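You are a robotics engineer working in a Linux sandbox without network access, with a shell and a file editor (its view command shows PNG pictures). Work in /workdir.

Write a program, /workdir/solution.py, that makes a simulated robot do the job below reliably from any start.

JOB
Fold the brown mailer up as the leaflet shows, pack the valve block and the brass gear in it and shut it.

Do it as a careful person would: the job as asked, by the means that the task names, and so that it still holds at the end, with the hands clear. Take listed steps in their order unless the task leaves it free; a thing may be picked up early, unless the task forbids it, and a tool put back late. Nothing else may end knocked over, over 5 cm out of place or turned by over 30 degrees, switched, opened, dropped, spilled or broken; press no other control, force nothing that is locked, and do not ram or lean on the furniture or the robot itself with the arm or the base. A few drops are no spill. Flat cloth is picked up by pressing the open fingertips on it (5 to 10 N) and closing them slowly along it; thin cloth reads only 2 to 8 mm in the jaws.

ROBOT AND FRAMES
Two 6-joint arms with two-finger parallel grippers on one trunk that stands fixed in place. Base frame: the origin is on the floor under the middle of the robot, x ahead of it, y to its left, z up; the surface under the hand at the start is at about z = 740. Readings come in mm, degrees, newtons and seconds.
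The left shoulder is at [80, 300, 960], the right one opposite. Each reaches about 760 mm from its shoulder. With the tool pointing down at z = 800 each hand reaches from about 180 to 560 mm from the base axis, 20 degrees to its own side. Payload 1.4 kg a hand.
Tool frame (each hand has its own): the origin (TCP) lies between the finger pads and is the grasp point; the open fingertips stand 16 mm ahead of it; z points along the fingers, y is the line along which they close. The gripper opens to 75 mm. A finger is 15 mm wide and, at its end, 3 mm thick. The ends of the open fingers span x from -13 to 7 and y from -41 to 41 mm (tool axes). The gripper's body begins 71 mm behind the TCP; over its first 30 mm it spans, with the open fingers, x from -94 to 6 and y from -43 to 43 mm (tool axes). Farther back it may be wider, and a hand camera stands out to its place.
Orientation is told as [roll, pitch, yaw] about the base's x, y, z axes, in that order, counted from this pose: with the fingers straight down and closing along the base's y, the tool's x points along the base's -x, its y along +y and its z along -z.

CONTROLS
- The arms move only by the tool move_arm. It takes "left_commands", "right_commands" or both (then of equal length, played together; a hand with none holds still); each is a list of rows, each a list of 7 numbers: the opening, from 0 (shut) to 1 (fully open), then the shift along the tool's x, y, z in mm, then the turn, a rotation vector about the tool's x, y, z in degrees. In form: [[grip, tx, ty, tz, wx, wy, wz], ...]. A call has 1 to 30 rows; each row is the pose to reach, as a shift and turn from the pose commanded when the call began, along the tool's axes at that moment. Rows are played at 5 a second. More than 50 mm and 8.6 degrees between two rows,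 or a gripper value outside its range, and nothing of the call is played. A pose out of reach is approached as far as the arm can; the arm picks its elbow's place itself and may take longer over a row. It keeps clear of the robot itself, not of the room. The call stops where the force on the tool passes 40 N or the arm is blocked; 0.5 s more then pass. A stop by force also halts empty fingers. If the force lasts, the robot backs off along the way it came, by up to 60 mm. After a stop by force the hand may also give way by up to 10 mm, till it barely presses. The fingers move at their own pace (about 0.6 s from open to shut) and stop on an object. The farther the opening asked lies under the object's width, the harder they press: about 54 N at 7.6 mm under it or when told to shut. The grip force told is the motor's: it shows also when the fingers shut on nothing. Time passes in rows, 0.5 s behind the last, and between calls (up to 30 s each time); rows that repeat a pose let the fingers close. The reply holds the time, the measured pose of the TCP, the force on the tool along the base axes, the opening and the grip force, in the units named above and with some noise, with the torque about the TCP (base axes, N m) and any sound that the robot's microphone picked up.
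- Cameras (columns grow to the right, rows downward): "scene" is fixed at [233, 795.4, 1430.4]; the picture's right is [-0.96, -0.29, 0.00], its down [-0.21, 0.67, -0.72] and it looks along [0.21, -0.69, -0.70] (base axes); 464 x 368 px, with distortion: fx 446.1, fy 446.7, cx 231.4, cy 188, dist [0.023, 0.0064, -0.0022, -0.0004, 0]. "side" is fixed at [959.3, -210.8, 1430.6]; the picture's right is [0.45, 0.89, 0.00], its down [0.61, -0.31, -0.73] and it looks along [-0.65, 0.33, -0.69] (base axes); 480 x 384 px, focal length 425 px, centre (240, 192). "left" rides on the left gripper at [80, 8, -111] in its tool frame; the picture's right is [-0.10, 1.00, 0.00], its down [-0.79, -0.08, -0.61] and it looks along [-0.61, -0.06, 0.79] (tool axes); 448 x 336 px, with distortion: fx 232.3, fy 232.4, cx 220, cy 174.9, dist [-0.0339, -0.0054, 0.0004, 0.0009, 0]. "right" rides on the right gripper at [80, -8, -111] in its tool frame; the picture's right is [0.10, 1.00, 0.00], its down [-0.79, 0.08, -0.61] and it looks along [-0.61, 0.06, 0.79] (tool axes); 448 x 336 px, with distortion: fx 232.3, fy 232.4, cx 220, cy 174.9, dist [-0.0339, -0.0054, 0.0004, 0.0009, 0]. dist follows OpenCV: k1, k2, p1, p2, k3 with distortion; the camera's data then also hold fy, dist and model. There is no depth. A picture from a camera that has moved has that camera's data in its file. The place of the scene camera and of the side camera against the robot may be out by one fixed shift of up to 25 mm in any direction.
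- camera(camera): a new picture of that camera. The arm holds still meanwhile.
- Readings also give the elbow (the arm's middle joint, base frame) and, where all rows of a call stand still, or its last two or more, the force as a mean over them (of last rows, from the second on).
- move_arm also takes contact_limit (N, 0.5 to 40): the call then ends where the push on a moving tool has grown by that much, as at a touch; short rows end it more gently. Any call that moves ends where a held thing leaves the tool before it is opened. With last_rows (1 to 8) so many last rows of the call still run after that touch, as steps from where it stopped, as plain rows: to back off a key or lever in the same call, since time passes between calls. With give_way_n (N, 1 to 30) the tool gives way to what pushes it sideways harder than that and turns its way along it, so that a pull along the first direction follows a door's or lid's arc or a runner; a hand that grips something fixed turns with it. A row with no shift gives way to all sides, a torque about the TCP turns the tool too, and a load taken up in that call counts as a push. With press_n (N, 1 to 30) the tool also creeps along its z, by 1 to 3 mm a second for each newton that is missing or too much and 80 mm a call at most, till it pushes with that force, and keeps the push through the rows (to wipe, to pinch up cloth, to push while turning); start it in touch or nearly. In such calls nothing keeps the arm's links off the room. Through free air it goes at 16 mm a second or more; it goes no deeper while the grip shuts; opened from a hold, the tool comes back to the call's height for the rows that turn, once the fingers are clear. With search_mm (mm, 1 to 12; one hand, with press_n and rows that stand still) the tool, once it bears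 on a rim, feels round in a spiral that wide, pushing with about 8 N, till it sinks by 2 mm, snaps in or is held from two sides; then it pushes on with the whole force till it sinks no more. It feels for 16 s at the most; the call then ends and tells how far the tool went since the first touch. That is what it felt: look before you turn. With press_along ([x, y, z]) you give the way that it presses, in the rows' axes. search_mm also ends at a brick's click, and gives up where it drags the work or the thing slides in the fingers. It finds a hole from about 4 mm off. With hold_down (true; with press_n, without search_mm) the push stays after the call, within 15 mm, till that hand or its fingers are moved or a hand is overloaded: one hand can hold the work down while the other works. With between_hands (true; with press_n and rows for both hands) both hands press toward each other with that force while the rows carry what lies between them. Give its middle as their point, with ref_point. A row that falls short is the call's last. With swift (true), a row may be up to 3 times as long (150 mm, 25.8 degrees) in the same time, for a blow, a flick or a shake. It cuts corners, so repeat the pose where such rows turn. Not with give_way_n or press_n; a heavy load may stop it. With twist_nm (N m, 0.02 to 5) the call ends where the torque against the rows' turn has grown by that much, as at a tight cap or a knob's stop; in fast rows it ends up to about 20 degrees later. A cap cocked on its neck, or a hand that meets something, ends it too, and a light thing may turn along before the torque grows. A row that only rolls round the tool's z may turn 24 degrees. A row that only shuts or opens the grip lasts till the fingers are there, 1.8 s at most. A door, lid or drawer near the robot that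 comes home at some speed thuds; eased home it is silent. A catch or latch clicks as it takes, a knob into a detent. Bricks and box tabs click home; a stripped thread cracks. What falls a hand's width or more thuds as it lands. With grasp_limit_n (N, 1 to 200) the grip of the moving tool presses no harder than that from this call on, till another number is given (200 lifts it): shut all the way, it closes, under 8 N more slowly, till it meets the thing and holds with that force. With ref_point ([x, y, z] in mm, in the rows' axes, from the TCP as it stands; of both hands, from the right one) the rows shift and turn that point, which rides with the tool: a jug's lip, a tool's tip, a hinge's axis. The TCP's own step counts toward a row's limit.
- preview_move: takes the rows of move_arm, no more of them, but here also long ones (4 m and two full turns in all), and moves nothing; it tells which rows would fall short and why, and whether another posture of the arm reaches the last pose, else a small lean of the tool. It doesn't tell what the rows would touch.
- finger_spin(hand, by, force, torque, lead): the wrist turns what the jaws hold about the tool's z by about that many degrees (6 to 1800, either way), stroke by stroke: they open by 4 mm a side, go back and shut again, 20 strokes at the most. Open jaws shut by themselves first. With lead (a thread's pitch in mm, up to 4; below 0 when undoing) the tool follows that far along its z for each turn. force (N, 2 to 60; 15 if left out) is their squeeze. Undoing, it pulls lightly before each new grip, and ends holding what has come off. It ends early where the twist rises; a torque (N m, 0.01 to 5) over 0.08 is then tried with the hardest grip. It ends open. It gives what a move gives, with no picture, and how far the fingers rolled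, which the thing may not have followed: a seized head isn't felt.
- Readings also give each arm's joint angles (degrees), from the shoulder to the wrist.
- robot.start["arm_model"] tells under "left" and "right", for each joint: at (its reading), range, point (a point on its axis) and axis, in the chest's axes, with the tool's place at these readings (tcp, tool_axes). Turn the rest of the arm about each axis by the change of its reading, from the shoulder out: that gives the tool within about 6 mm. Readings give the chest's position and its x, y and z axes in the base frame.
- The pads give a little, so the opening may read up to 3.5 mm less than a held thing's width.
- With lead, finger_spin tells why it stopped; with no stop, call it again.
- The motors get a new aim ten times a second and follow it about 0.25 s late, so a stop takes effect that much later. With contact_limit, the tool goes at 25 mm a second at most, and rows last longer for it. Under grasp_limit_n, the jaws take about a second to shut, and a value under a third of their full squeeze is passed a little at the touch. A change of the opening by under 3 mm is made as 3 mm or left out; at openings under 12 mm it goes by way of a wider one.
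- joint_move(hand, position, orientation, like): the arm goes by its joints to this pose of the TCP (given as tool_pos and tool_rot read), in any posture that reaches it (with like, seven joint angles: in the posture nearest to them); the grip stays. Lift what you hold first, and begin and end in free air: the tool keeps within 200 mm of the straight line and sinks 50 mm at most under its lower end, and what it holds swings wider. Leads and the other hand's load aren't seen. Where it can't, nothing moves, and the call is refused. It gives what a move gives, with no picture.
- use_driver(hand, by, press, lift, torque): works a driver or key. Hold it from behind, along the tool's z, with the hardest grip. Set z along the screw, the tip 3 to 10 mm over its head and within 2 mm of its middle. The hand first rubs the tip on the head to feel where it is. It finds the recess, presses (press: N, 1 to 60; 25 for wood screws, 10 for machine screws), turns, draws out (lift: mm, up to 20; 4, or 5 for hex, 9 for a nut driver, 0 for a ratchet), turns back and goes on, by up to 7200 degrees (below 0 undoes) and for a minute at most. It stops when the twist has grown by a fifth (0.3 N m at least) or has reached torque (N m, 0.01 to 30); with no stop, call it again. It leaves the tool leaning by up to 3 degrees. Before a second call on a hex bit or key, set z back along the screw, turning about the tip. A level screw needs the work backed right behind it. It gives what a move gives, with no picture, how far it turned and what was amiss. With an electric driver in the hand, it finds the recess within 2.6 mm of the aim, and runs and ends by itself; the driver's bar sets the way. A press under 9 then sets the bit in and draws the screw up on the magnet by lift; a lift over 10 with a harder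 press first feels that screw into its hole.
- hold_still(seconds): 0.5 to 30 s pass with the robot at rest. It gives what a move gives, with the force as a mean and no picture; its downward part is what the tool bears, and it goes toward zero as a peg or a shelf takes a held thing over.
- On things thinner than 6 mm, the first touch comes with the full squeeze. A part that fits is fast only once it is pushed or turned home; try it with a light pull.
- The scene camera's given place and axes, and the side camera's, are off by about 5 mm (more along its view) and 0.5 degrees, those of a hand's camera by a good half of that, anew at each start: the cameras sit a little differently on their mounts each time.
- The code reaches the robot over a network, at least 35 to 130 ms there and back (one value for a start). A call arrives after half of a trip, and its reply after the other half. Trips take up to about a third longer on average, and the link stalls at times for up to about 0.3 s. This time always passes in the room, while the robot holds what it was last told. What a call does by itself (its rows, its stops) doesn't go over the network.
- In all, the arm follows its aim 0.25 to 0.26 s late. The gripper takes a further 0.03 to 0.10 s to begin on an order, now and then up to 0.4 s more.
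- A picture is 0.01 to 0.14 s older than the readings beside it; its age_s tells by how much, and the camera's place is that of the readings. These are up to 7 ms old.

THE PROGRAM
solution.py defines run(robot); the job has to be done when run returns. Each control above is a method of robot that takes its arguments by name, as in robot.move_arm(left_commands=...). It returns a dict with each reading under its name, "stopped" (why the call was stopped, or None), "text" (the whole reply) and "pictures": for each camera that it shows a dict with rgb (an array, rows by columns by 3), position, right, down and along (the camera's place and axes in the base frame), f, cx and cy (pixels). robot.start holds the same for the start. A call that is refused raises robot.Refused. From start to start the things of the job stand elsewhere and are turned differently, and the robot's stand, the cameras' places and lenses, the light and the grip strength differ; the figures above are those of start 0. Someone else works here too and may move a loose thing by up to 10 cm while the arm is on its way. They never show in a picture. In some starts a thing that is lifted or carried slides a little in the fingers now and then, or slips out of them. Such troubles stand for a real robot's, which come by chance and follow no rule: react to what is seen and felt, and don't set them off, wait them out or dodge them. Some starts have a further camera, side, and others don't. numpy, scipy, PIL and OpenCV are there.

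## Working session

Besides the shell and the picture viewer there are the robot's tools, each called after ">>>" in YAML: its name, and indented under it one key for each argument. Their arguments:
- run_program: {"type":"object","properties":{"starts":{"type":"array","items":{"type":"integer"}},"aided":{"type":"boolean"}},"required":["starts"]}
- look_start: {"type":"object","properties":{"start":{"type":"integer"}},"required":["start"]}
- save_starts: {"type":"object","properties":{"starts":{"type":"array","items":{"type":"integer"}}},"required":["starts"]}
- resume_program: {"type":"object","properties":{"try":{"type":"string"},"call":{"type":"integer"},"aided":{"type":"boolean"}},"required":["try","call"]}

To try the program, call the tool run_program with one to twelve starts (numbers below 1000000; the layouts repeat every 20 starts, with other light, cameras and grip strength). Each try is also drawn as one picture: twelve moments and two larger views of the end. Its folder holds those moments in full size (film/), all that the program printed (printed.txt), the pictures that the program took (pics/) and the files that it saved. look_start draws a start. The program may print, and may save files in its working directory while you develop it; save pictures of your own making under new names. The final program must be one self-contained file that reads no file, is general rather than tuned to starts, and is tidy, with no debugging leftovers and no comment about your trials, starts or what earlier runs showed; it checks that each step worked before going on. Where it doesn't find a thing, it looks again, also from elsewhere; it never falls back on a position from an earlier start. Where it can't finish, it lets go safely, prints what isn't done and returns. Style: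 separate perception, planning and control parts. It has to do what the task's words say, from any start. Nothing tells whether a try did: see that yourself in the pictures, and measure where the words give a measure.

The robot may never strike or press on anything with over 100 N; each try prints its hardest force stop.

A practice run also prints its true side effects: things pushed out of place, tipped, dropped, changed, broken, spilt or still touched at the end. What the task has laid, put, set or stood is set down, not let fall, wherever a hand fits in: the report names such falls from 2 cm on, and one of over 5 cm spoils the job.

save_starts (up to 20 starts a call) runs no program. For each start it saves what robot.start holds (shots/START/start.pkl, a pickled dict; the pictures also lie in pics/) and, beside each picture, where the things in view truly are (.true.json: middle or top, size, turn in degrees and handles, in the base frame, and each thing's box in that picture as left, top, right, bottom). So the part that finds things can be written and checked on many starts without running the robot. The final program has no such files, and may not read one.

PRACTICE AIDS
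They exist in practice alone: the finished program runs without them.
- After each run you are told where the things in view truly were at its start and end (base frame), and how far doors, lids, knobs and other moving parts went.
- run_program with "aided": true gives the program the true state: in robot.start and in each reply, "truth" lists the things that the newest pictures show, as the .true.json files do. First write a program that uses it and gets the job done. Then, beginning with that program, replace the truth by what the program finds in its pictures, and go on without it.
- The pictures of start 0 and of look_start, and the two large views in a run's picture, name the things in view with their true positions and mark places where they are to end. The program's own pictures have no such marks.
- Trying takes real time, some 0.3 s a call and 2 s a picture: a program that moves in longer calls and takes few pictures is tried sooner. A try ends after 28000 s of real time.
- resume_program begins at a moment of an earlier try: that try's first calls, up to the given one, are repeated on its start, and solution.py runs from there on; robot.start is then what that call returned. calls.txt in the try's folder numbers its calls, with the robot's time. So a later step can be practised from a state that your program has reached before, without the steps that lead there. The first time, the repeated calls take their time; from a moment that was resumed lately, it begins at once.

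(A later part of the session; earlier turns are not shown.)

```bash
cd /workdir && wc -l src/*.py && cat dev/build.sh && cat dev/sub.py && grep -n "def \|^class " src/f_job.py
```

```text
   112 src/a_geometry.py
   227 src/b_models.py
   444 src/c_perception.py
   473 src/d_planning.py
   506 src/e_control.py
   435 src/f_job.py
  2197 total
#!/bin/bash
# dev/build.sh [experiment file] [state pickle]: builds solution.py
cd /workdir
cat src/[a-z]_*.py > solution.py
if [ -n "$1" ]; then
  cat dev/dbg.py >> solution.py
  if [ -n "$2" ]; then echo "STATE='$(base64 -w0 $2)'" >> solution.py; fi
  cat $1 >> solution.py
fi
python3 -c "import solution"
def sub(f,a,b,n=1):
    s=open(f).read(); assert s.count(a)>=1,(f,a); open(f,'w').write(s.replace(a,b) if n==0 else s.replace(a,b,n))
def cut(f,a,b):
    s=open(f).read(); return s[s.index(a):s.index(b,s.index(a))]
A,B,C,D,E_,F=['/workdir/src/'+x for x in ('a_geometry.py','b_models.py','c_perception.py','d_planning.py','e_control.py','f_job.py')]
8:class Unfinished(Exception):
12:class Job(Worker):
14:    def __init__(self, body):
23:    def angles(self):
28:    def look_from(self, hands, posts):
36:    def survey(self):
64:    def expect(self, angles):
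68:    def see(self):
81:    def recognise(self, widely):
98:    def recovering(self, what):
106:    def attempt(self, what, done, act, tries=3, passable=None):
121:    def fold(self, what, crease, act, good, passable, tries=3):
127:    def best_sight(self, item, views):
133:    def search(self, item):
145:    def first_reachable(self, options):
148:    def approach(self, item):
172:    def reach_for(self, item):
188:    def set_aside(self, item, grasp, goal):
196:    def make_room(self):
210:    def look_into_box(self, hand):
218:    def crowded_side(self, item):
226:    def pack(self, item):
228:        def act():
242:        def done():
251:    def centre(self, span=WORK_SPAN):
253:        def within(leeway):
258:        def act():
267:        def done():
272:    def start_back_wall(self):
274:        def act():
289:    def raise_front_wall(self):
290:        def act():
302:    def finish_back_wall(self):
304:        def act():
312:    def fold_ears(self, hand):
313:        def act(wall):
322:    def square_front_wall(self):
323:        def act():
331:    def lock_side(self, hand):
335:        def rolled():
339:        def lift():
345:        def roll():
354:        def act():
375:    def fold_wing_in(self, hand):
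376:        def act():
387:    def shut(self):
388:        def act():
402:    def steps(self):
421:def run(robot):
```

```bash
cd /workdir && sed -n 1,420p src/f_job.py
```

```text
# ======================================================================
# The job: each step is tried, looked at, and tried again if need be
# ======================================================================

ITEMS = (BLOCK, GEAR)


class Unfinished(Exception):
    """A step could not be done."""


class Job(Worker):

    def __init__(self, body):
        super().__init__(body)
        self.expected, self.expected_frame = {}, None
        self.bent = set()  # creases that have been worked on
        self.views = []  # the newest pictures
        self.sights = {}  # name -> how that item was last seen
        self.brought = {}  # name -> the hand that last carried that item toward the box

    @property
    def angles(self):
        return self.mailer.angles

    # ---- looking

    def look_from(self, hands, posts):
        views = []
        for way in posts:
            self.post(hands, way, way)
            views += [self.body.look(hand) for hand in hands]
        self.rest(*hands)
        return views

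    def survey(self):
        """Finds the flat blank, calibrates both arms against it and measures the table."""
        for _ in range(3):
            self.rest(*HANDS)
            views = self.look_from(HANDS, LOOKOUTS + SEARCH[:1])
            for hand in HANDS:
                views += self.look_from([hand], SURVEY)
            for hand in HANDS:
                self.body[hand].card_colour = card_colour([view for view in views if view.hand == hand])
            for view in views:
                view.balance(self.body[view.hand].card_colour)
            frame, fit = find_blank(views)
            if fit < 0.3:
                continue
            sightings = [sighting for sighting in (Sighting(view, frame) for view in views) if sighting.good]
            if len(sightings) < 10:
                continue
            calibrations, frame, sightings = calibrate({hand: self.body[hand].calibration for hand in HANDS}, frame, sightings)
            if min(sum(s.view.hand == hand for s in sightings) for hand in HANDS) < 5:
                continue
            for hand in HANDS:
                self.body[hand].calibration = calibrations[hand]
            for view in views:
                view.pose = calibrations[view.hand].camera(view.joints, view.reported)
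            self.body.table, self.mailer, self.views = Table(views, frame), Mailer(frame), views
            return
        raise Unfinished("the flat mailer was not found")

    def expect(self, angles):
        self.expected.update(angles)
        self.bent.update(angles)

    def see(self):
        """Looks at the mailer with the free hands; if it is not as expected, with both hands and from all round."""
        for widely, enough in ((False, 0.4), (True, 0.33), (True, 0.25)):
            with self.recovering("looking at the mailer"):
                if widely:
                    self.free_hands()
                self.views = self.look_from(self.idle, LOOKOUTS + SEARCH if widely else LOOKOUTS)
                seen, agreement = self.recognise(widely)
                if agreement > enough:
                    self.mailer, self.expected, self.expected_frame = seen, {}, None
                    return
        raise Unfinished("the mailer was lost from sight")

    def recognise(self, widely):
        """The mailer as the newest pictures show it, and how well they agree with that."""
        tracker = Tracker(self.views)
        hoped = Mailer(self.mailer.frame if self.expected_frame is None else self.expected_frame, {**self.angles, **self.expected})
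        guesses, loose = [hoped, self.mailer], list(self.expected)
        if not self.holds:
            guesses += [Mailer(guess.frame, guess.angles, True) for guess in guesses if 12 < guess.angles["back"] < 65]
        spread = {name: 6.0 if name in self.bent else 1.0 for name in CREASES}
        if widely:
            guesses = [tracker.fit(guesses + [tracker.relocated(hoped)], loose, spread)]
            loose = [name for name in CREASES if name in self.bent]
        seen = tracker.fit(guesses, loose, spread)
        return seen, tracker.agreement(seen)

    # ---- trying

    @contextmanager
    def recovering(self, what):
        """A trouble ends what is being done; it is told, and the hands draw back."""
        try:
            yield
        except Trouble as trouble:
            print(f"{what}: {trouble}")
            self.back_off()

    def attempt(self, what, done, act, tries=3, passable=None):
        """Acts and looks till a step is done; when the tries are used up, a passable result will do."""
        for _ in range(tries):
            with self.recovering(what):
                if self.mailer.tipped:
                    self.hold("right", HOLD_TO_RIGHT)
                elif done():
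                    return
                else:
                    act()
                self.rest(*self.idle)
            self.see()
        if not (passable or done)():
            raise Unfinished(what)

    def fold(self, what, crease, act, good, passable, tries=3):
        """Works on a crease till it rests beyond an angle."""
        self.attempt(what, lambda: self.angles[crease] > good, act, tries, lambda: self.angles[crease] > passable)

    # ---- items

    def best_sight(self, item, views):
        """Shaded card has the colour of brass, so the folded mailer is left out of the pictures."""
        for view in views:
            view.hide(self.mailer.outlines().values() if self.bent else [], 2)
        return find_item(views, item, self.body.table)

    def search(self, item):
        """Where an item rests, roughly."""
        best = self.sights.get(item.name, Sight())
        for posts in ([], SEARCH[:2], SEARCH[2:] + LOOKOUTS):
            if best.fit < 0.7:
                self.views = self.look_from(HANDS, posts) if posts else self.views
                best = max(best, self.best_sight(item, self.views), key=lambda sight: sight.fit)
        if best.fit < 0.3:
            raise Trouble(f"the {item.name} was not found")
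        self.sights[item.name] = best
        return best

    def first_reachable(self, options):
        return next((grasp for grasp in options if grasp.reachable(self.body[grasp.hand].model, self.body.table, self.mailer)), None)

    def approach(self, item):
        """Brings a hand over an item and looks at it from there; tells its stance and how to take it."""
        known = self.search(item)
        self.views, self.sights[item.name] = [], Sight()
        hand, skip = "left" if known.frame[1, 3] > 0 else "right", 0
        for _ in range(5):
            grasp = self.first_reachable(grasps(hand, known.item, known.frame))
            if grasp is None:
                raise Trouble(f"the {item.name} is out of reach")
            hover = withdrawn(grasp._replace(tilt=grasp.tilt - 15 * skip).way(OPENING), HOVER)
            self.body.move(hand, hover, hover, **BRISK)
            seen = self.best_sight(item, [self.body.look(hand)])
            if seen.fit > 0.4:
                moved = inverse(known.frame) @ seen.frame
                turned = 0 if seen.item.round else wrap(yaw_of(moved), 180)
                alike = seen.item.height == known.item.height and np.linalg.norm(moved[:2, 3]) < 15 and abs(turned) < 8
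                if alike and seen.fit > 0.68 and not skip:
                    return seen.item, grasp._replace(frame=on_table(*seen.frame[:2, 3], yaw_of(grasp.frame) + turned, TABLE))
                known = seen
            elif skip:
                break
            skip = int(seen.fit <= 0.4)
        raise Trouble(f"the {item.name} is not where it was")

    def reach_for(self, item):
        """Brings the open fingers down on either side of an item, making sure on the way that it is still there."""
        stance, grasp = self.approach(item)
        if stance.standing:
            self.lay_down(stance, grasp)
            raise Trouble(f"the {item.name} stood on edge and had to be laid down first")
        hand, way = grasp.hand, grasp.way(min(item.width + 28, OPENING))
        for stage, pace in ((withdrawn(way, 35), dict(step=25)), (way, dict(step=6, contact_limit=18))):
            self.body.move(hand, stage, stage, **pace)
            seen = self.best_sight(item, [self.body.look(hand)])
            if seen.fit > 0.5 and np.linalg.norm((seen.frame - grasp.frame)[:2, 3]) > 8:
                raise Trouble(f"the {item.name} has been moved")
        if self.body[hand].lag[2] < -7:
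            raise Trouble(f"a finger came down on the {item.name}")
        return grasp

    def set_aside(self, item, grasp, goal):
        frames = parking_places(grasp.hand, item, self.body.table, self.mailer.frame, goal)
        parking = self.first_reachable(grasp._replace(frame=frame) for frame in frames)
        if parking is None:
            raise Trouble(f"there is no room for the {item.name}")
        self.put_aside(item, grasp, parking)
        self.rest(grasp.hand)

    def make_room(self):
        """Items that lie where the blank or the hands will pass are set aside."""
        surveyed, goal = self.views, on_table(np.mean(span_for_back(self.body.table)), 0, 0, TABLE)
        for item in ITEMS:
            self.views = surveyed
            for _ in range(8):
                with self.recovering(f"setting the {item.name} aside"):
                    if out_of_the_way(item, self.search(item).frame, self.mailer.frame, goal):
                        break
                    self.set_aside(item, self.reach_for(item), goal)
                self.views = []
            else:
                raise Unfinished(f"the {item.name} could not be set aside")

    def look_into_box(self, hand):
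        self.centre()
        self.travel(hand, *OVER_BOX, OVER_BOX[-1])
        view = self.body.look(hand)
        self.travel(hand, OVER_BOX[0])
        self.rest(hand)
        return view

    def crowded_side(self, item):
        """The side of the box that an item rests close to, if any; one that is not seen may stand against the wall where it was lost."""
        try:
            aside = apply(inverse(self.mailer.frame), self.search(item).frame[:3, 3])[1]
        except Trouble:
            return self.brought.get(item.name)
        return None if abs(aside) > HALF_WIDTH + item.radius + 45 else "left" if aside > 0 else "right"

    def pack(self, item):
        """An item that rests close to the box, or can only be taken awkwardly, is first set aside."""
        def act():
            self.centre()
            crowded = self.crowded_side(item)
            if crowded:
                self.slide_box(OTHER[crowded], self.mailer.frame @ pose(-75 * SIDE[crowded] * Y))
                self.free_hands()
            grasp = self.reach_for(item)
            if grasp.tilt == PACKING_TILT and not grasp.lean and not crowded:
                self.brought[item.name] = grasp.hand
                self.put_in(item, grasp)
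            else:
                self.set_aside(item, grasp, self.mailer.frame)
                self.brought.pop(item.name, None)

        def done():
            hands = sorted(HANDS, key=lambda hand: -SIDE[hand] * item.spot[1])
            shares = (share_in_box(self.look_into_box(hand), item, self.mailer.frame) for hand in hands)
            return item.name in self.brought and any(share > 0.2 for share in shares)

        self.attempt(f"packing the {item.name}", done, act, 8)

    # ---- folding

    def centre(self, span=WORK_SPAN):
        """Slides the mailer in front of the robot, squared to it; not for a trifle if it is held or its lid is in the way."""
        def within(leeway):
            frame = self.mailer.frame
            off = np.abs([frame[0, 3] - np.mean(span), frame[1, 3], yaw_of(frame)])
            return (off < leeway * np.array([np.ptp(span) / 2, 15, 2.5])).all()

        def act():
            self.free_hands()
            yaw = yaw_of(self.mailer.frame)
            self.expected_frame = on_table(np.mean(span), 0, yaw - np.clip(yaw, -45, 45), TABLE)
            if self.angles["front"] > 65:
                self.slide_box("left", self.expected_frame)
            else:
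                self.slide_blank(self.expected_frame)

        def done():
            return within(3 if self.angles["lid"] > 15 else 2 if self.holds else 1)

        self.attempt("sliding the mailer into reach", done, act, 7, lambda: within(2))

    def start_back_wall(self):
        """Raises the back wall, with the lid on it, far enough that a finger can get under the lid."""
        def act():
            self.centre(span_for_back(self.body.table))
            self.hold("right", HOLD_FOR_BACK)
            if self.angles["back"] > 15:
                self.expect({"back": 40, "lid": 0})
                self.push_lid("left", 90)
            elif self.angles["left back ear"] > 20:
                self.expect({"back": 22, "left back ear": min(self.angles["left back ear"], 60)})
                self.lift_by_ear("left")
            else:
                self.expect({"left back ear": 27})
                self.lift_edge("left", BACK_EAR, 58)

        self.fold("raising the back wall", "back", act, 35, 28, 10)

    def raise_front_wall(self):
        def act():
            self.centre(span_for_front(self.body.table))
            self.hold("right", HOLD_FOR_FRONT)
            if self.angles["front"] > 18:
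                self.expect({"front": 90, "left front ear": -38, "right front ear": -38})
                self.push_front_wall("left")
            else:
                self.expect({"front": 30})
                self.lift_edge("left", FRONT, 55)

        self.fold("raising the front wall", "front", act, 76, 68, 10)

    def finish_back_wall(self):
        """An ear that is bent far in meets the side wall soon after the back wall has passed upright."""
        def act():
            self.centre(span_for_lid(self.body.table))
            self.hold("right", HOLD_OUTSIDE)
            self.expect({"back": 55, "lid": 0})
            self.push_lid("left", 118 if self.angles["left back ear"] < 37 else 98)

        self.fold("raising the back wall", "back", act, 44, 38)

    def fold_ears(self, hand):
        def act(wall):
            self.centre()
            self.hold(OTHER[hand], HOLD_ASIDE)
            self.expect({f"{hand} {wall} ear": 88, wall: self.angles[wall] - 12})
            self.fold_ear(hand, wall)

        for wall in ("back", "front"):
            self.fold(f"folding the {hand} {wall} ear in", f"{hand} {wall} ear", lambda: act(wall), 68, 55, 4)

    def square_front_wall(self):
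        def act():
            self.centre()
            self.hold("left", HOLD_ASIDE)
            self.expect({"front": 90})
            self.nudge_front_wall("right")

        self.fold("standing the front wall upright", "front", act, 85, 80)

    def lock_side(self, hand):
        """The left side is rolled while the right hand holds the back wall up; the left side then serves to hold the box."""
        parts = [f"{hand} {part}" for part in SIDE_PARTS]

        def rolled():
            outer, rim, inner = (self.angles[part] for part in parts)
            return outer > 80 and rim + inner > 150

        def lift():
            if hand == "left":
                self.hold("right", HOLD_ASIDE)
            self.expect(dict(zip(parts, (10, 10))))
            self.lift_edge(hand, SIDE_WALL, 48)

        def roll():
            if hand == "left":
                self.free_hands()
                self.hold_back_wall("right")
            self.raise_side(hand)
            if hand == "left":
                self.turn_back_wall("right", 90)
            self.roll_side(hand)

        def act():
            self.centre()
            if hand == "right":
                self.hold_side("left")
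            if self.mailer.height(f"{hand} inner") < 22:
                return lift()
            self.expect({**dict.fromkeys(parts, 90), "back": 90})
            if rolled():
                self.travel(hand, on_rim(34, 70), on_rim(34, 6))
            else:
                roll()
            for _ in range(2):
                self.seat_side(hand)
                if self.body.clicked:
                    break
            self.travel(hand, on_rim(24, 70))
            self.free_hands()

        self.body.clicked = False
        self.attempt(f"locking the {hand} side", lambda: rolled() and self.body.clicked, act, 6, rolled)

    def fold_wing_in(self, hand):
        def act():
            self.centre()
            self.free_hands()
            self.hold_front_wall(OTHER[hand])
            self.expect({f"{hand} wing": 90})
            self.fold_wing(hand)
            self.rest(hand)
            self.free_hands()

        self.fold(f"folding the {hand} wing", f"{hand} wing", act, 80, 72, 4)

    def shut(self):
        def act():
            self.centre()
            if self.angles["lid"] > 15:
                self.expect({"lid": 90, "tuck": 88})
                self.shut_lid("left")
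            elif self.angles["tuck"] > 42:
                self.expect({"lid": 26, "tuck": 82})
                self.crease_lid("left")
            else:
                self.expect({"lid": 0, "tuck": 55})
                self.bend_tuck("left")

        self.fold("shutting the lid", "lid", act, 84, 84, 8)

    def steps(self):
        """What has to be done, in its order."""
        return [("finding the mailer", self.survey),
                ("making room", self.make_room),
                ("back wall", self.start_back_wall),
                ("front wall", self.raise_front_wall),
                ("back wall upright", self.finish_back_wall),
                ("left ears", lambda: self.fold_ears("left")),
                ("right ears", lambda: self.fold_ears("right")),
                ("front wall upright", self.square_front_wall),
                ("left side", lambda: self.lock_side("left")),
                ("right side", lambda: self.lock_side("right")),
                ("gear", lambda: self.pack(GEAR)),
                ("valve block", lambda: self.pack(BLOCK)),
                ("left wing", lambda: self.fold_wing_in("left")),
                ("right wing", lambda: self.fold_wing_in("right")),
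                ("lid", self.shut)]
```

```bash
cd /workdir && sed -n 420,440p src/f_job.py && cat src/e_control.py
```

```text
def run(robot):
    job = Job(Body(robot))
    steps = job.steps()
    try:
        while steps:
            steps[0][1]()
            with job.recovering("letting go"):
                job.free_hands()
            steps.pop(0)
    except (Unfinished, Trouble) as trouble:
        print(f"Stopped at: {trouble}. Not done: {', '.join(name for name, _ in steps)}.")
        try:
            job.back_off()
        except Trouble as further:
            print(f"The hands could not be drawn back: {further}")
# ======================================================================
# Control
# ======================================================================

BRISK = dict(step=35, spin=6.5)


class Trouble(Exception):
    """A step did not go as planned."""


class Slip(Trouble):
    """The fingers lost touch with what was between them."""


def row_named(text, last):
    """The row of a call that a reply's text speaks of."""
    row = re.search(r"rows? (\d+)", text)
    return min(int(row[1]), last) if row else last


class Hand:
    """One arm: what it last read and what it was last told."""

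    def __init__(self, name, start):
        self.name = name
        self.model = ArmModel(start["arm_model"][name], np.array(start["chest position"]))
        self.calibration, self.card_colour = Calibration(self.model), np.zeros(2)
        self.read(start)
        self.halt(min(self.width, OPENING))

    def read(self, reply):
        self.reading = pose(reply[f"{self.name}_tool_pos"], from_rpy(*reply[f"{self.name}_tool_rot"]))
        self.joints = np.array(reply[f"{self.name}_joint angles"])[ArmModel.JOINTS]
        self.width = reply[f"{self.name}_gripper_width"]
        self.force = np.array(reply[f"{self.name}_ft_force"])

    @property
    def pose(self):
        """Where the tool truly is."""
        return self.calibration.correction(self.joints) @ self.reading

    @property
    def lag(self):
        """From where the pushing point of the tool is to where it should be."""
        return apply(self.aim.pose, self.aim.point) - apply(self.pose, self.aim.point)

    def halt(self, opening):
        """The command now stands where the tool is."""
        self.command, self.aim, self.adrift = self.reading, Way(self.pose, opening), False
        self.aimed_joints, self.heading = self.joints + self.calibration.offsets(self.joints), np.zeros(6)

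    def command_for(self, way):
        """The pose to command next: it makes up for calibration, friction and the force wanted, as far as a row can."""
        goal = inverse(self.calibration.base) @ way.pose
        joints = self.model.solve(goal, self.aimed_joints)[0]
        self.heading = np.clip(self.heading + (joints - self.aimed_joints) / 0.4, -1, 1)
        lead = (self.model.FRICTION * self.heading - self.calibration.offsets(joints)
                + self.model.deflection(joints, apply(goal, way.point), way.force))
        self.aim, self.aimed_joints = way, joints
        wanted = self.model.chain(joints + lead)[0] @ inverse(self.model.chain(joints)[0]) @ goal
        change = motion_vector(inverse(self.command) @ wanted)
        return between(self.command, wanted, 1 / max(1, np.linalg.norm(change[:3]) / 49, np.linalg.norm(change[3:]) / 8.3))


class Body:
    """Moves the hands through true poses and takes pictures."""

    def __init__(self, robot):
        self.robot = robot
        self.hands = {name: Hand(name, robot.start) for name in HANDS}
        self.clicked, self.table = False, None

    def __getitem__(self, name):
        return self.hands[name]

    def _take_in(self, reply):
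        for hand in self.hands.values():
            hand.read(reply)
        self.clicked |= "click" in str(reply.get("heard"))

    def _rows(self, paths, step, spin):
        """Paths of equal length, cut in step into way points of one row each."""
        rows = [{name: self[name].aim for name in paths}]
        for ways in zip(*paths.values()):
            last, count = rows[-1], 1
            for name, way in zip(paths, ways):
                change = motion_vector(inverse(last[name].pose) @ way.pose)
                count = max(count, np.linalg.norm(change[:3]) / step, np.linalg.norm(change[3:]) / spin,
                            np.linalg.norm(way.force - last[name].force) / 4)
            count = int(np.ceil(count))
            rows += [{name: last[name].toward(way, k / count) for name, way in zip(paths, ways)}
                     for k in range(1, count + 1)]
        return rows[1:]

    def _play(self, rows, **options):
        """One call of the robot."""
        commands = {name: [self[name].command] for name in rows[0]}
        for name, told in commands.items():
            hand, options[f"{name}_commands"] = self[name], []
            for row in rows:
                hand.command = hand.command_for(row[name])
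                told.append(hand.command)
                grip = float(np.clip(row[name].opening / OPENING, 0, 1))
                options[f"{name}_commands"].append([grip] + motion_vector(inverse(told[0]) @ hand.command).tolist())
        try:
            reply = self.robot.move_arm(**options)
        except self.robot.Refused as refusal:
            self._ended_at(commands, 0)
            raise Trouble(f"a move was refused ({refusal})") from None
        self._take_in(reply)
        if reply["stopped"]:
            for name in commands:
                self[name].halt(self[name].aim.opening)
                self[name].adrift = True
            raise (Slip if "left the tool" in reply["stopped"] else Trouble)(reply["stopped"])
        for key, text in reply.items():
            if "out of reach" in key:
                self._ended_at(commands, row_named(text, len(rows)))
                raise Trouble(f"{key}: {text}")

    def _ended_at(self, commands, row):
        """The robot keeps the command of that row, or one near it."""
        for name, told in commands.items():
            self[name].halt(self[name].aim.opening)
            self[name].command, self[name].adrift = told[row], row > 0

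    def anchor(self, name):
        """In free air: makes the robot's command the one that is reckoned with here."""
        hand = self[name]
        try:
            self._take_in(self.robot.joint_move(hand=name, position=hand.command[:3, 3].tolist(),
                                                orientation=to_rpy(hand.command[:3, :3]).tolist()))
        except self.robot.Refused:
            hand.command = hand.command @ inverse(hand.aim.pose) @ hand.pose
        hand.adrift = False

    def follow(self, paths, step=10.0, spin=5.0, carrying=False, **options):
        """Plays a path for each hand named; step and spin limit the mm and degrees of a row."""
        rows = self._rows(paths, step, spin)
        for name in paths:
            if max(intrusion(row[name], self.table) for row in rows) > max(intrusion(self[name].aim, self.table), 0) + 1:
                raise Trouble("there is no room for the hand")
        while rows:
            played = 30
            try:
                self._play(rows[:played], **options)
            except Slip as slip:
                if carrying:
                    raise
                played = row_named(str(slip), min(len(rows), played) - 1)
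                rows[played:] = self._rows({name: [row[name] for row in rows[played:]] for name in paths}, step, spin)
            rows = rows[played:]

    def move(self, name, *path, **options):
        self.follow({name: path}, **options)

    def look(self, name):
        """A picture from one hand's camera."""
        own = self[name]
        view = View(self.robot.camera(camera=name)["pictures"][name], name, own.joints, own.card_colour)
        view.pose = own.calibration.camera(view.joints, view.reported)
        for hand in self.hands.values():
            parts = [apply(hand.pose, part) for part in hand_parts(hand.width)]
            view.hide(parts[:-1] if hand is own else parts + hand.model.links(hand.joints), 6)
        return view


class Worker:
    """The motions of the job. They are planned in the frame of self.mailer, which is what was last seen."""

    def __init__(self, body):
        self.body, self.mailer = body, None
        self.holds = {}  # hand -> (what it holds by, the way point that it keeps)

    # ---- moving and holding

    @property
    def idle(self):
        return [hand for hand in HANDS if hand not in self.holds]

    def move(self, hand, *path, **options):
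        """Plays a path planned in the mailer's frame; a hand that holds the mailer pushes against it."""
        paths = {hand: placed(hand, self.mailer.frame, path)}
        if OTHER[hand] in self.holds:
            hold = self.holds[OTHER[hand]][1]
            pushes = [way.force * (1, 1, 0) for way in paths[hand]]
            paths[OTHER[hand]] = [hold.pushing(hold.force - min(0.85 * np.linalg.norm(push), 8) * unit(push)) for push in pushes]
        self.body.follow(paths, **options)

    def travel(self, hand, *path):
        self.move(hand, *path, **BRISK)

    def here(self, hand):
        """The way point that a hand aims at, in the mailer's frame."""
        return unplaced(hand, self.mailer.frame, self.body[hand].aim).pushing((0, 0, 0))

    def post(self, hands, *ways):
        self.body.follow({hand: placed(hand, STATION, ways) for hand in hands}, **BRISK)

    def rest(self, *hands):
        away = [hand for hand in hands if not np.allclose(self.body[hand].aim.pose, placed(hand, STATION, [REST])[0].pose)]
        if away:
            self.post(away, REST)
        for hand in hands:
            if self.body[hand].adrift:
                self.body.anchor(hand)

    def keep(self, hand, by):
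        self.holds[hand] = by, self.body[hand].aim

    def holding(self, hand, by):
        return hand in self.holds and self.holds[hand][0] is by

    def hold(self, hand, hold):
        """One hand presses on the card; the other is left free, at rest."""
        if not self.holding(hand, hold):
            self.free_hands()
            self.travel(hand, hold.entry, withdrawn(hold.way, 90), withdrawn(hold.way, 12))
            self.move(hand, hold.way, hold.way.pushing(-hold.force * Z))
            self.keep(hand, hold)

    def let_go(self, hand):
        by, way = self.holds.pop(hand)[0], self.here(hand)
        if isinstance(by, Hold):
            self.move(hand, way, way.shifted(8 * Z))
            self.travel(hand, withdrawn(way.shifted(8 * Z), 90))
        else:
            self.move(hand, way, way, *[way._replace(opening=36)] * 3)
            self.travel(hand, self.here(hand).shifted((-10, 0, 35)), self.here(hand).shifted((-30, 0, 80)))

    def free_hands(self):
        for hand in list(self.holds):
            self.let_go(hand)
        self.rest(*HANDS)

    def insist(self, hand, way):
        """Pushes harder for as long as the fingers stay short of a way point."""
        for gain in (1.4, 1.8, 2.3):
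            if self.body[hand].lag @ unit(self.body[hand].aim.force) > 1:
                self.move(hand, *[way.pushing(gain * way.force)] * 2)

    def edge_away(self, hand, *shifts):
        """Makes the first of these shifts that the arm can make."""
        for shift in shifts:
            try:
                return self.body.move(hand, *[self.body[hand].aim.shifted(shift)] * 2, step=20)
            except Trouble:
                continue

    def back_off(self):
        """After a trouble: both hands stop pushing, then each opens, draws back along its fingers and rises."""
        with suppress(Trouble):
            self.body.follow({hand: slack([self.body[hand].aim] * 3) for hand in HANDS})
        for hand in sorted(HANDS, key=lambda name: name in self.holds):
            self.holds.pop(hand, None)
            arm, aside = self.body[hand], SIDE[hand] * Y
            if arm.pose[2, 3] < TABLE + 195 or abs(arm.pose[1, 3]) < 150:
                arm.aim = Way(arm.aim.pose, min(max(arm.width + 12, 30), OPENING) if arm.width > 1.5 else 0.0)
                back = 10 * Z - 70 * arm.pose[:3, 2]
                self.edge_away(hand, 0 * Z)
                self.edge_away(hand, back, back * (0, 1, 1), 20 * X + 50 * aside + 50 * Z, 50 * aside)
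                rise = max(TABLE + 150 - arm.pose[2, 3], 0) * Z
                self.edge_away(hand, rise, rise + 60 * aside)
            self.rest(hand)

    # ---- sliding the mailer

    def slide_blank(self, goal):
        """The tabs give the better purchase, but may lie near the items. The notches rise with the back wall."""
        purchases = [BETWEEN_TABS] + ([NOTCH] if self.mailer.angles["back"] < 5 else [])
        for purchase in purchases[::1 if abs(self.mailer.frame[1, 3]) < 80 else -1]:
            paths = {hand: sliding(hand, self.body[hand].model, self.body.table, purchase, self.mailer.frame, goal) for hand in HANDS}
            if None not in paths.values():
                break
        else:
            raise Trouble("the hands can't reach the mailer")
        for part, pace in ((slice(2), BRISK), (slice(2, -1), dict(step=7)), (slice(-1, None), BRISK)):
            self.body.follow({hand: path[part] for hand, path in paths.items()}, **pace)

    def slide_box(self, hand, goal):
        """One hand takes the front wall and slides the box to a frame."""
        self.hold_front_wall(hand, 0)
        self.body.move(hand, *[placed(hand, between(self.mailer.frame, goal, share), [on_front_wall(0)])[0] for share in (0.5, 1, 1)])
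        self.mailer = Mailer(goal, self.mailer.angles)
        self.let_go(hand)

    # ---- front and back walls, ears

    def lift_edge(self, hand, flap, angle):
        """Catches the edge of a flap that lies flat, and lifts it till it stays raised."""
        self.travel(hand, flap.way(flap.length + 6, 55, across=15), flap.way(flap.length + 6, 20))
        self.move(hand, *flap.catching(), step=4)
        self.move(hand, *lift_path(flap, angle), step=7)
        self.move(hand, *release_path(flap, angle))
        self.travel(hand, self.here(hand).shifted(8 * flap.outward + (0, 20, 40)))

    def lift_by_ear(self, hand):
        path = ear_lift_path(hand, self.body[hand].model, self.body.table, self.mailer.frame)
        if path is None:
            raise Trouble("the hand can't reach the back wall's ear")
        self.travel(hand, *path[:2])
        self.move(hand, path[2], *[path[3]] * 5, grasp_limit_n=200)
        self.move(hand, *path[4:], path[-1], *slack(path[:6:-1]))
        self.move(hand, *[self.here(hand)._replace(opening=62)] * 3)
        self.travel(hand, withdrawn(self.here(hand), 70))

    def push_lid(self, hand, to):
        path = sweep(at_back_wall, max(self.mailer.angles["back"] - 12, 9), to)
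        entry = slack(path)[0]
        self.travel(hand, entry.shifted((-30, 130, 40)), entry.shifted((-6, 100, 0)))
        self.move(hand, entry, *path[1:], path[-1])
        self.move(hand, *slack(sweep(at_back_wall, to, sprung_back(to) - 8)))
        self.travel(hand, self.here(hand).shifted((0, 100, 0)), self.here(hand).shifted((-30, 130, 20)))

    def push_front_wall(self, hand):
        """Folds the front wall nearly onto the floor, so that it springs back to upright."""
        start = self.mailer.angles["front"]
        entry = slack([at_front_wall(start)])[0]
        self.travel(hand, entry.shifted((-10, 0, 90)), entry.shifted((-10, 0, 15)))
        self.move(hand, entry.shifted(-10 * X), entry, *sweep(at_front_wall, start, 132))
        for angle in range(137, 162, 4):
            self.move(hand, at_front_wall(angle - 2), at_front_wall(angle))
            if np.linalg.norm(self.body[hand].force) > (22 if angle > 155 else 30):
                break
        self.move(hand, *slack(sweep(at_front_wall, angle, 80)))
        self.travel(hand, self.here(hand).shifted((0, 10, 70)))

    def nudge_front_wall(self, hand):
        path = sweep(nudging_front_wall, min(self.mailer.angles["front"] - 15, 55), 96)
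        self.travel(hand, withdrawn(path[0], 70).shifted(30 * Z), withdrawn(path[0], 10).shifted(15 * Z))
        self.move(hand, *path, path[-1])
        self.move(hand, *slack(path[::-3]), withdrawn(slack(path)[1], 60))

    def fold_ear(self, hand, wall, to=170):
        def way_at(angle):
            return at_ear(wall, stands - np.interp(angle, (110, 160), (0, 10 if wall == "front" else 4)), angle)

        stands, start = self.mailer.angles[wall], self.mailer.angles[f"{hand} {wall} ear"]
        entry = slack([way_at(start)])[0]
        behind = -(18 if wall == "front" else 12) * ear_pose(wall, stands, start)[:3, 2]
        self.travel(hand, withdrawn(entry, 90).shifted(behind + 30 * Z), withdrawn(entry, 35).shifted(behind))
        self.move(hand, entry.shifted(behind), entry, *sweep(way_at, start, to), way_at(to))
        self.move(hand, *slack(sweep(way_at, to, 80)))
        self.travel(hand, withdrawn(self.here(hand), 90))

    # ---- side walls

    def hold_back_wall(self, hand):
        """Takes the back wall by its ear and turns it nearly upright."""
        start = self.mailer.angles["back"]
        self.travel(hand, on_back_ear(start, 40, 80), on_back_ear(start, 40, 40))
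        self.move(hand, on_back_ear(start, 40))
        self.move(hand, *[on_back_ear(start)] * 5, grasp_limit_n=200)
        self.turn_back_wall(hand, 76)

    def turn_back_wall(self, hand, to):
        self.move(hand, *sweep(lambda angle: on_back_ear(angle).pushing(-np.interp(angle, (40, 70), (4, 12)) * Z),
                               self.mailer.angles["back"], to))
        self.keep(hand, on_back_ear)
        self.mailer = self.mailer.folded({"back": to})

    def raise_side(self, hand):
        """Brings the side up to 105 degrees, from under it or, where it is bent further, from beside it."""
        start = sum(self.mailer.angles[f"{hand} {part}"] for part in SIDE_PARTS)
        if start < 50:
            entry = slack([at_side(8)])[0]
            self.travel(hand, withdrawn(entry, 60).shifted(40 * Z), withdrawn(entry, 35))
            self.move(hand, entry, *sweep(at_side, 8, 105))
        else:
            entry = slack([at_side(45)])[0]
            self.travel(hand, entry.shifted((0, 50, 70)), entry.shifted((0, 30, -35)))
            self.move(hand, entry.shifted((0, -30, -25)), at_side(90).shifted(-45 * Z), at_side(105).shifted(-30 * Z))

    def roll_side(self, hand):
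        for start, end in ((105, 165), (165, 180), (180, 195), (195, 255)):
            self.move(hand, *sweep(at_side, start, end))

    def seat_side(self, hand):
        """Pinches the double wall and presses it down till its tabs click."""
        for _ in range(4):
            self.move(hand, at_foot_of_side(34, 7), *[at_foot_of_side(0, 7)] * 4, *[at_foot_of_side(0)] * 3, grasp_limit_n=200, spin=2)
            if self.body[hand].width < 10.5:
                break
        if self.body[hand].width < 5.5:
            raise Trouble("the inner wall is not between the fingers")
        self.move(hand, *[at_foot_of_side(20)] * 3, on_rim(20, 5))
        self.move(hand, *[on_rim(0, 5)] * 6, grasp_limit_n=7)
        for force in (8, 14, 18, 22):
            self.move(hand, *[on_rim(0, 0, force)] * 2)
            if self.body.clicked or np.linalg.norm(self.body[hand].force) > 30:
                break
        self.move(hand, on_rim(0, 0, 8), *[on_rim(20, 0, 8)] * 3, *[on_rim(20, 0, 22)] * 3)
        self.move(hand, on_rim(24), on_rim(24, 6))

    def hold_side(self, hand):
        """One hand takes the finished double wall; the other is left free, at rest."""
        if not self.holding(hand, on_rim):
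            self.free_hands()
            self.travel(hand, on_rim(24, 70), on_rim(24, 6))
            self.move(hand, on_rim(24, 3), on_rim(24, 0, 6), *[on_rim(0, 0, 14)] * 5, grasp_limit_n=25)
            self.keep(hand, on_rim)

    # ---- items

    def lay_down(self, item, grasp):
        path = tipping(item, grasp)
        self.body.move(grasp.hand, path[0], step=25)
        self.body.move(grasp.hand, *path, step=6)
        self.body.move(grasp.hand, withdrawn(path[-1], 70), **BRISK)

    def take(self, item, grasp):
        """Closes on an item and lifts it a little; tells how much higher than planned the fingers hold it."""
        hand = grasp.hand
        self.body.move(hand, *[grasp.way(0)] * 6, grasp_limit_n=200)
        higher = -self.body[hand].lag[2]
        self.carry(item, hand)
        self.carry(item, hand, grasp.way(0, 22))
        return higher

    def carry(self, item, hand, *path, step=20):
        if path:
            self.body.move(hand, *path, step=step, carrying=True)
        if abs(self.body[hand].width - item.width + 1.5) > 5:
            raise Slip(f"the {item.name} is not in the fingers")

    def set_down(self, item, hand, way):
        self.carry(item, hand, way.shifted(8 * Z), way, way.pushing(-2 * Z), step=10)
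        free = way._replace(opening=item.width + 12)
        self.body.move(hand, *[free] * 4, free.shifted(25 * Z))
        self.body.move(hand, withdrawn(free.shifted(65 * Z), 20), withdrawn(free.shifted(65 * Z), 70), **BRISK)

    def put_aside(self, item, grasp, parking):
        higher = self.take(item, grasp)
        self.carry(item, grasp.hand, parking.way(0, 22))
        self.set_down(item, grasp.hand, parking.way(0, higher))

    def put_in(self, item, grasp):
        hand, frame = grasp.hand, self.mailer.frame
        down = grasp._replace(frame=frame @ pose((*item.spot, CARD))).way(0, self.take(item, grasp))
        u, out = frame[:3, 0], SIDE[hand] * frame[:3, 1]
        beside = down.shifted(-10 * u + (205 - SIDE[hand] * item.spot[1]) * out)
        self.carry(item, hand, beside.shifted(25 * Z))
        self.carry(item, hand, beside.shifted(88 * Z), down.shifted(-6 * u + 86 * Z), step=32)
        self.carry(item, hand, down.shifted(-3 * u + 40 * Z), step=10)
        self.set_down(item, hand, down)

    # ---- wings, tuck and lid

    def hold_front_wall(self, hand, force=15):
        entry = on_front_wall(36)
        self.travel(hand, entry.shifted((-10, 30, 85)), entry.shifted((0, 0, 45)))
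        self.move(hand, entry, *[on_front_wall(0)] * 5, on_front_wall(0).pushing(-force * Z), grasp_limit_n=200)
        self.keep(hand, on_front_wall)
        if self.body[hand].width < 1:
            raise Trouble("the fingers missed the front wall")

    def fold_wing(self, hand):
        start = self.mailer.angles[f"{hand} wing"]
        entry = slack([at_wing(start)])[0]
        behind = -10 * lid_panel("left wing", wing=start)[:3, 2]
        self.travel(hand, entry.shifted(behind + (-25, 105, 50)), entry.shifted(behind + (0, 55, 15)))
        self.move(hand, entry.shifted(behind), entry, *sweep(at_wing, start, 90))
        self.move(hand, *sweep(at_wing, 90, 170), *[at_wing(170)] * 2, grasp_limit_n=25)
        self.move(hand, *slack(sweep(at_wing, 170, 75, 16)))
        self.travel(hand, self.here(hand).shifted((0, 70, 25)))

    def bend_tuck(self, hand):
        start = max(self.mailer.angles["tuck"], 0)
        entry = on_tuck(start, 44).shifted(20 * X)
        self.travel(hand, withdrawn(entry, 55).shifted((-30, 30, 0)), withdrawn(entry, 45))
        self.move(hand, entry, *[on_tuck(start)] * 5, grasp_limit_n=200)
        self.move(hand, *sweep(lambda angle: on_tuck(angle).pushing((min(angle / 6, 2), 0, -8)), start, 72))
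        over = sweep(lambda angle: on_tuck(angle, 22).pushing((2, 0, -5.5)), 72, 100)
        self.move(hand, *over)
        self.insist(hand, over[-1])
        self.move(hand, *sweep(lambda angle: on_tuck(angle, 22), 100, 72), on_tuck(55, 34))
        self.travel(hand, withdrawn(self.here(hand), 50))

    def crease_lid(self, hand):
        entry = over_tuck(-40)
        self.travel(hand, entry.shifted((-40, 30, 35)), entry.shifted(15 * Z))
        self.move(hand, *sweep(over_tuck, -40, JAW_DEPTH))
        self.move(hand, *sweep(carrying_lid, 0, 52, 5))
        self.move(hand, *sweep(lambda angle: carrying_lid(angle, 40, 1), 52, 34), *[carrying_lid(34, 68, 0)] * 3)
        self.travel(hand, withdrawn(self.here(hand), 80))

    def shut_lid(self, hand):
        """Steers the tuck in behind the front wall, then presses the lid down."""
        lid, tuck = self.mailer.angles["lid"], self.mailer.angles["tuck"]
        entry = astride_lid(lid, tuck)
        self.travel(hand, entry.shifted((-20, 60, 70)), entry.shifted(45 * Z), entry.shifted(20 * Z))
        self.move(hand, entry, *[astride_lid(*stage) for stage in ((35, 88, 2), (44, 96, 3)) if stage[0] > lid])
        self.move(hand, astride_lid(max(lid, 47), 112, 3), astride_lid(max(lid, 50), 128, 4))
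        for angle in (60, 68):
            self.move(hand, astride_lid(max(lid, angle - 4), 128, 5), astride_lid(max(lid, angle), 126, 6))
        self.move(hand, astride_lid(70, 100, 7), on_lid(72, 5, 65, 7), on_lid(76, -8, OPENING, 7), on_lid(80, -8, OPENING, 7))
        self.press_lid(hand)

    def press_lid(self, hand):
        for force in (8, 14):
            self.move(hand, *[on_lid(90, -8, OPENING, force)] * 3)
        self.move(hand, self.here(hand), self.here(hand).shifted(30 * Z), step=4)
        self.travel(hand, withdrawn(self.here(hand), 110))
```

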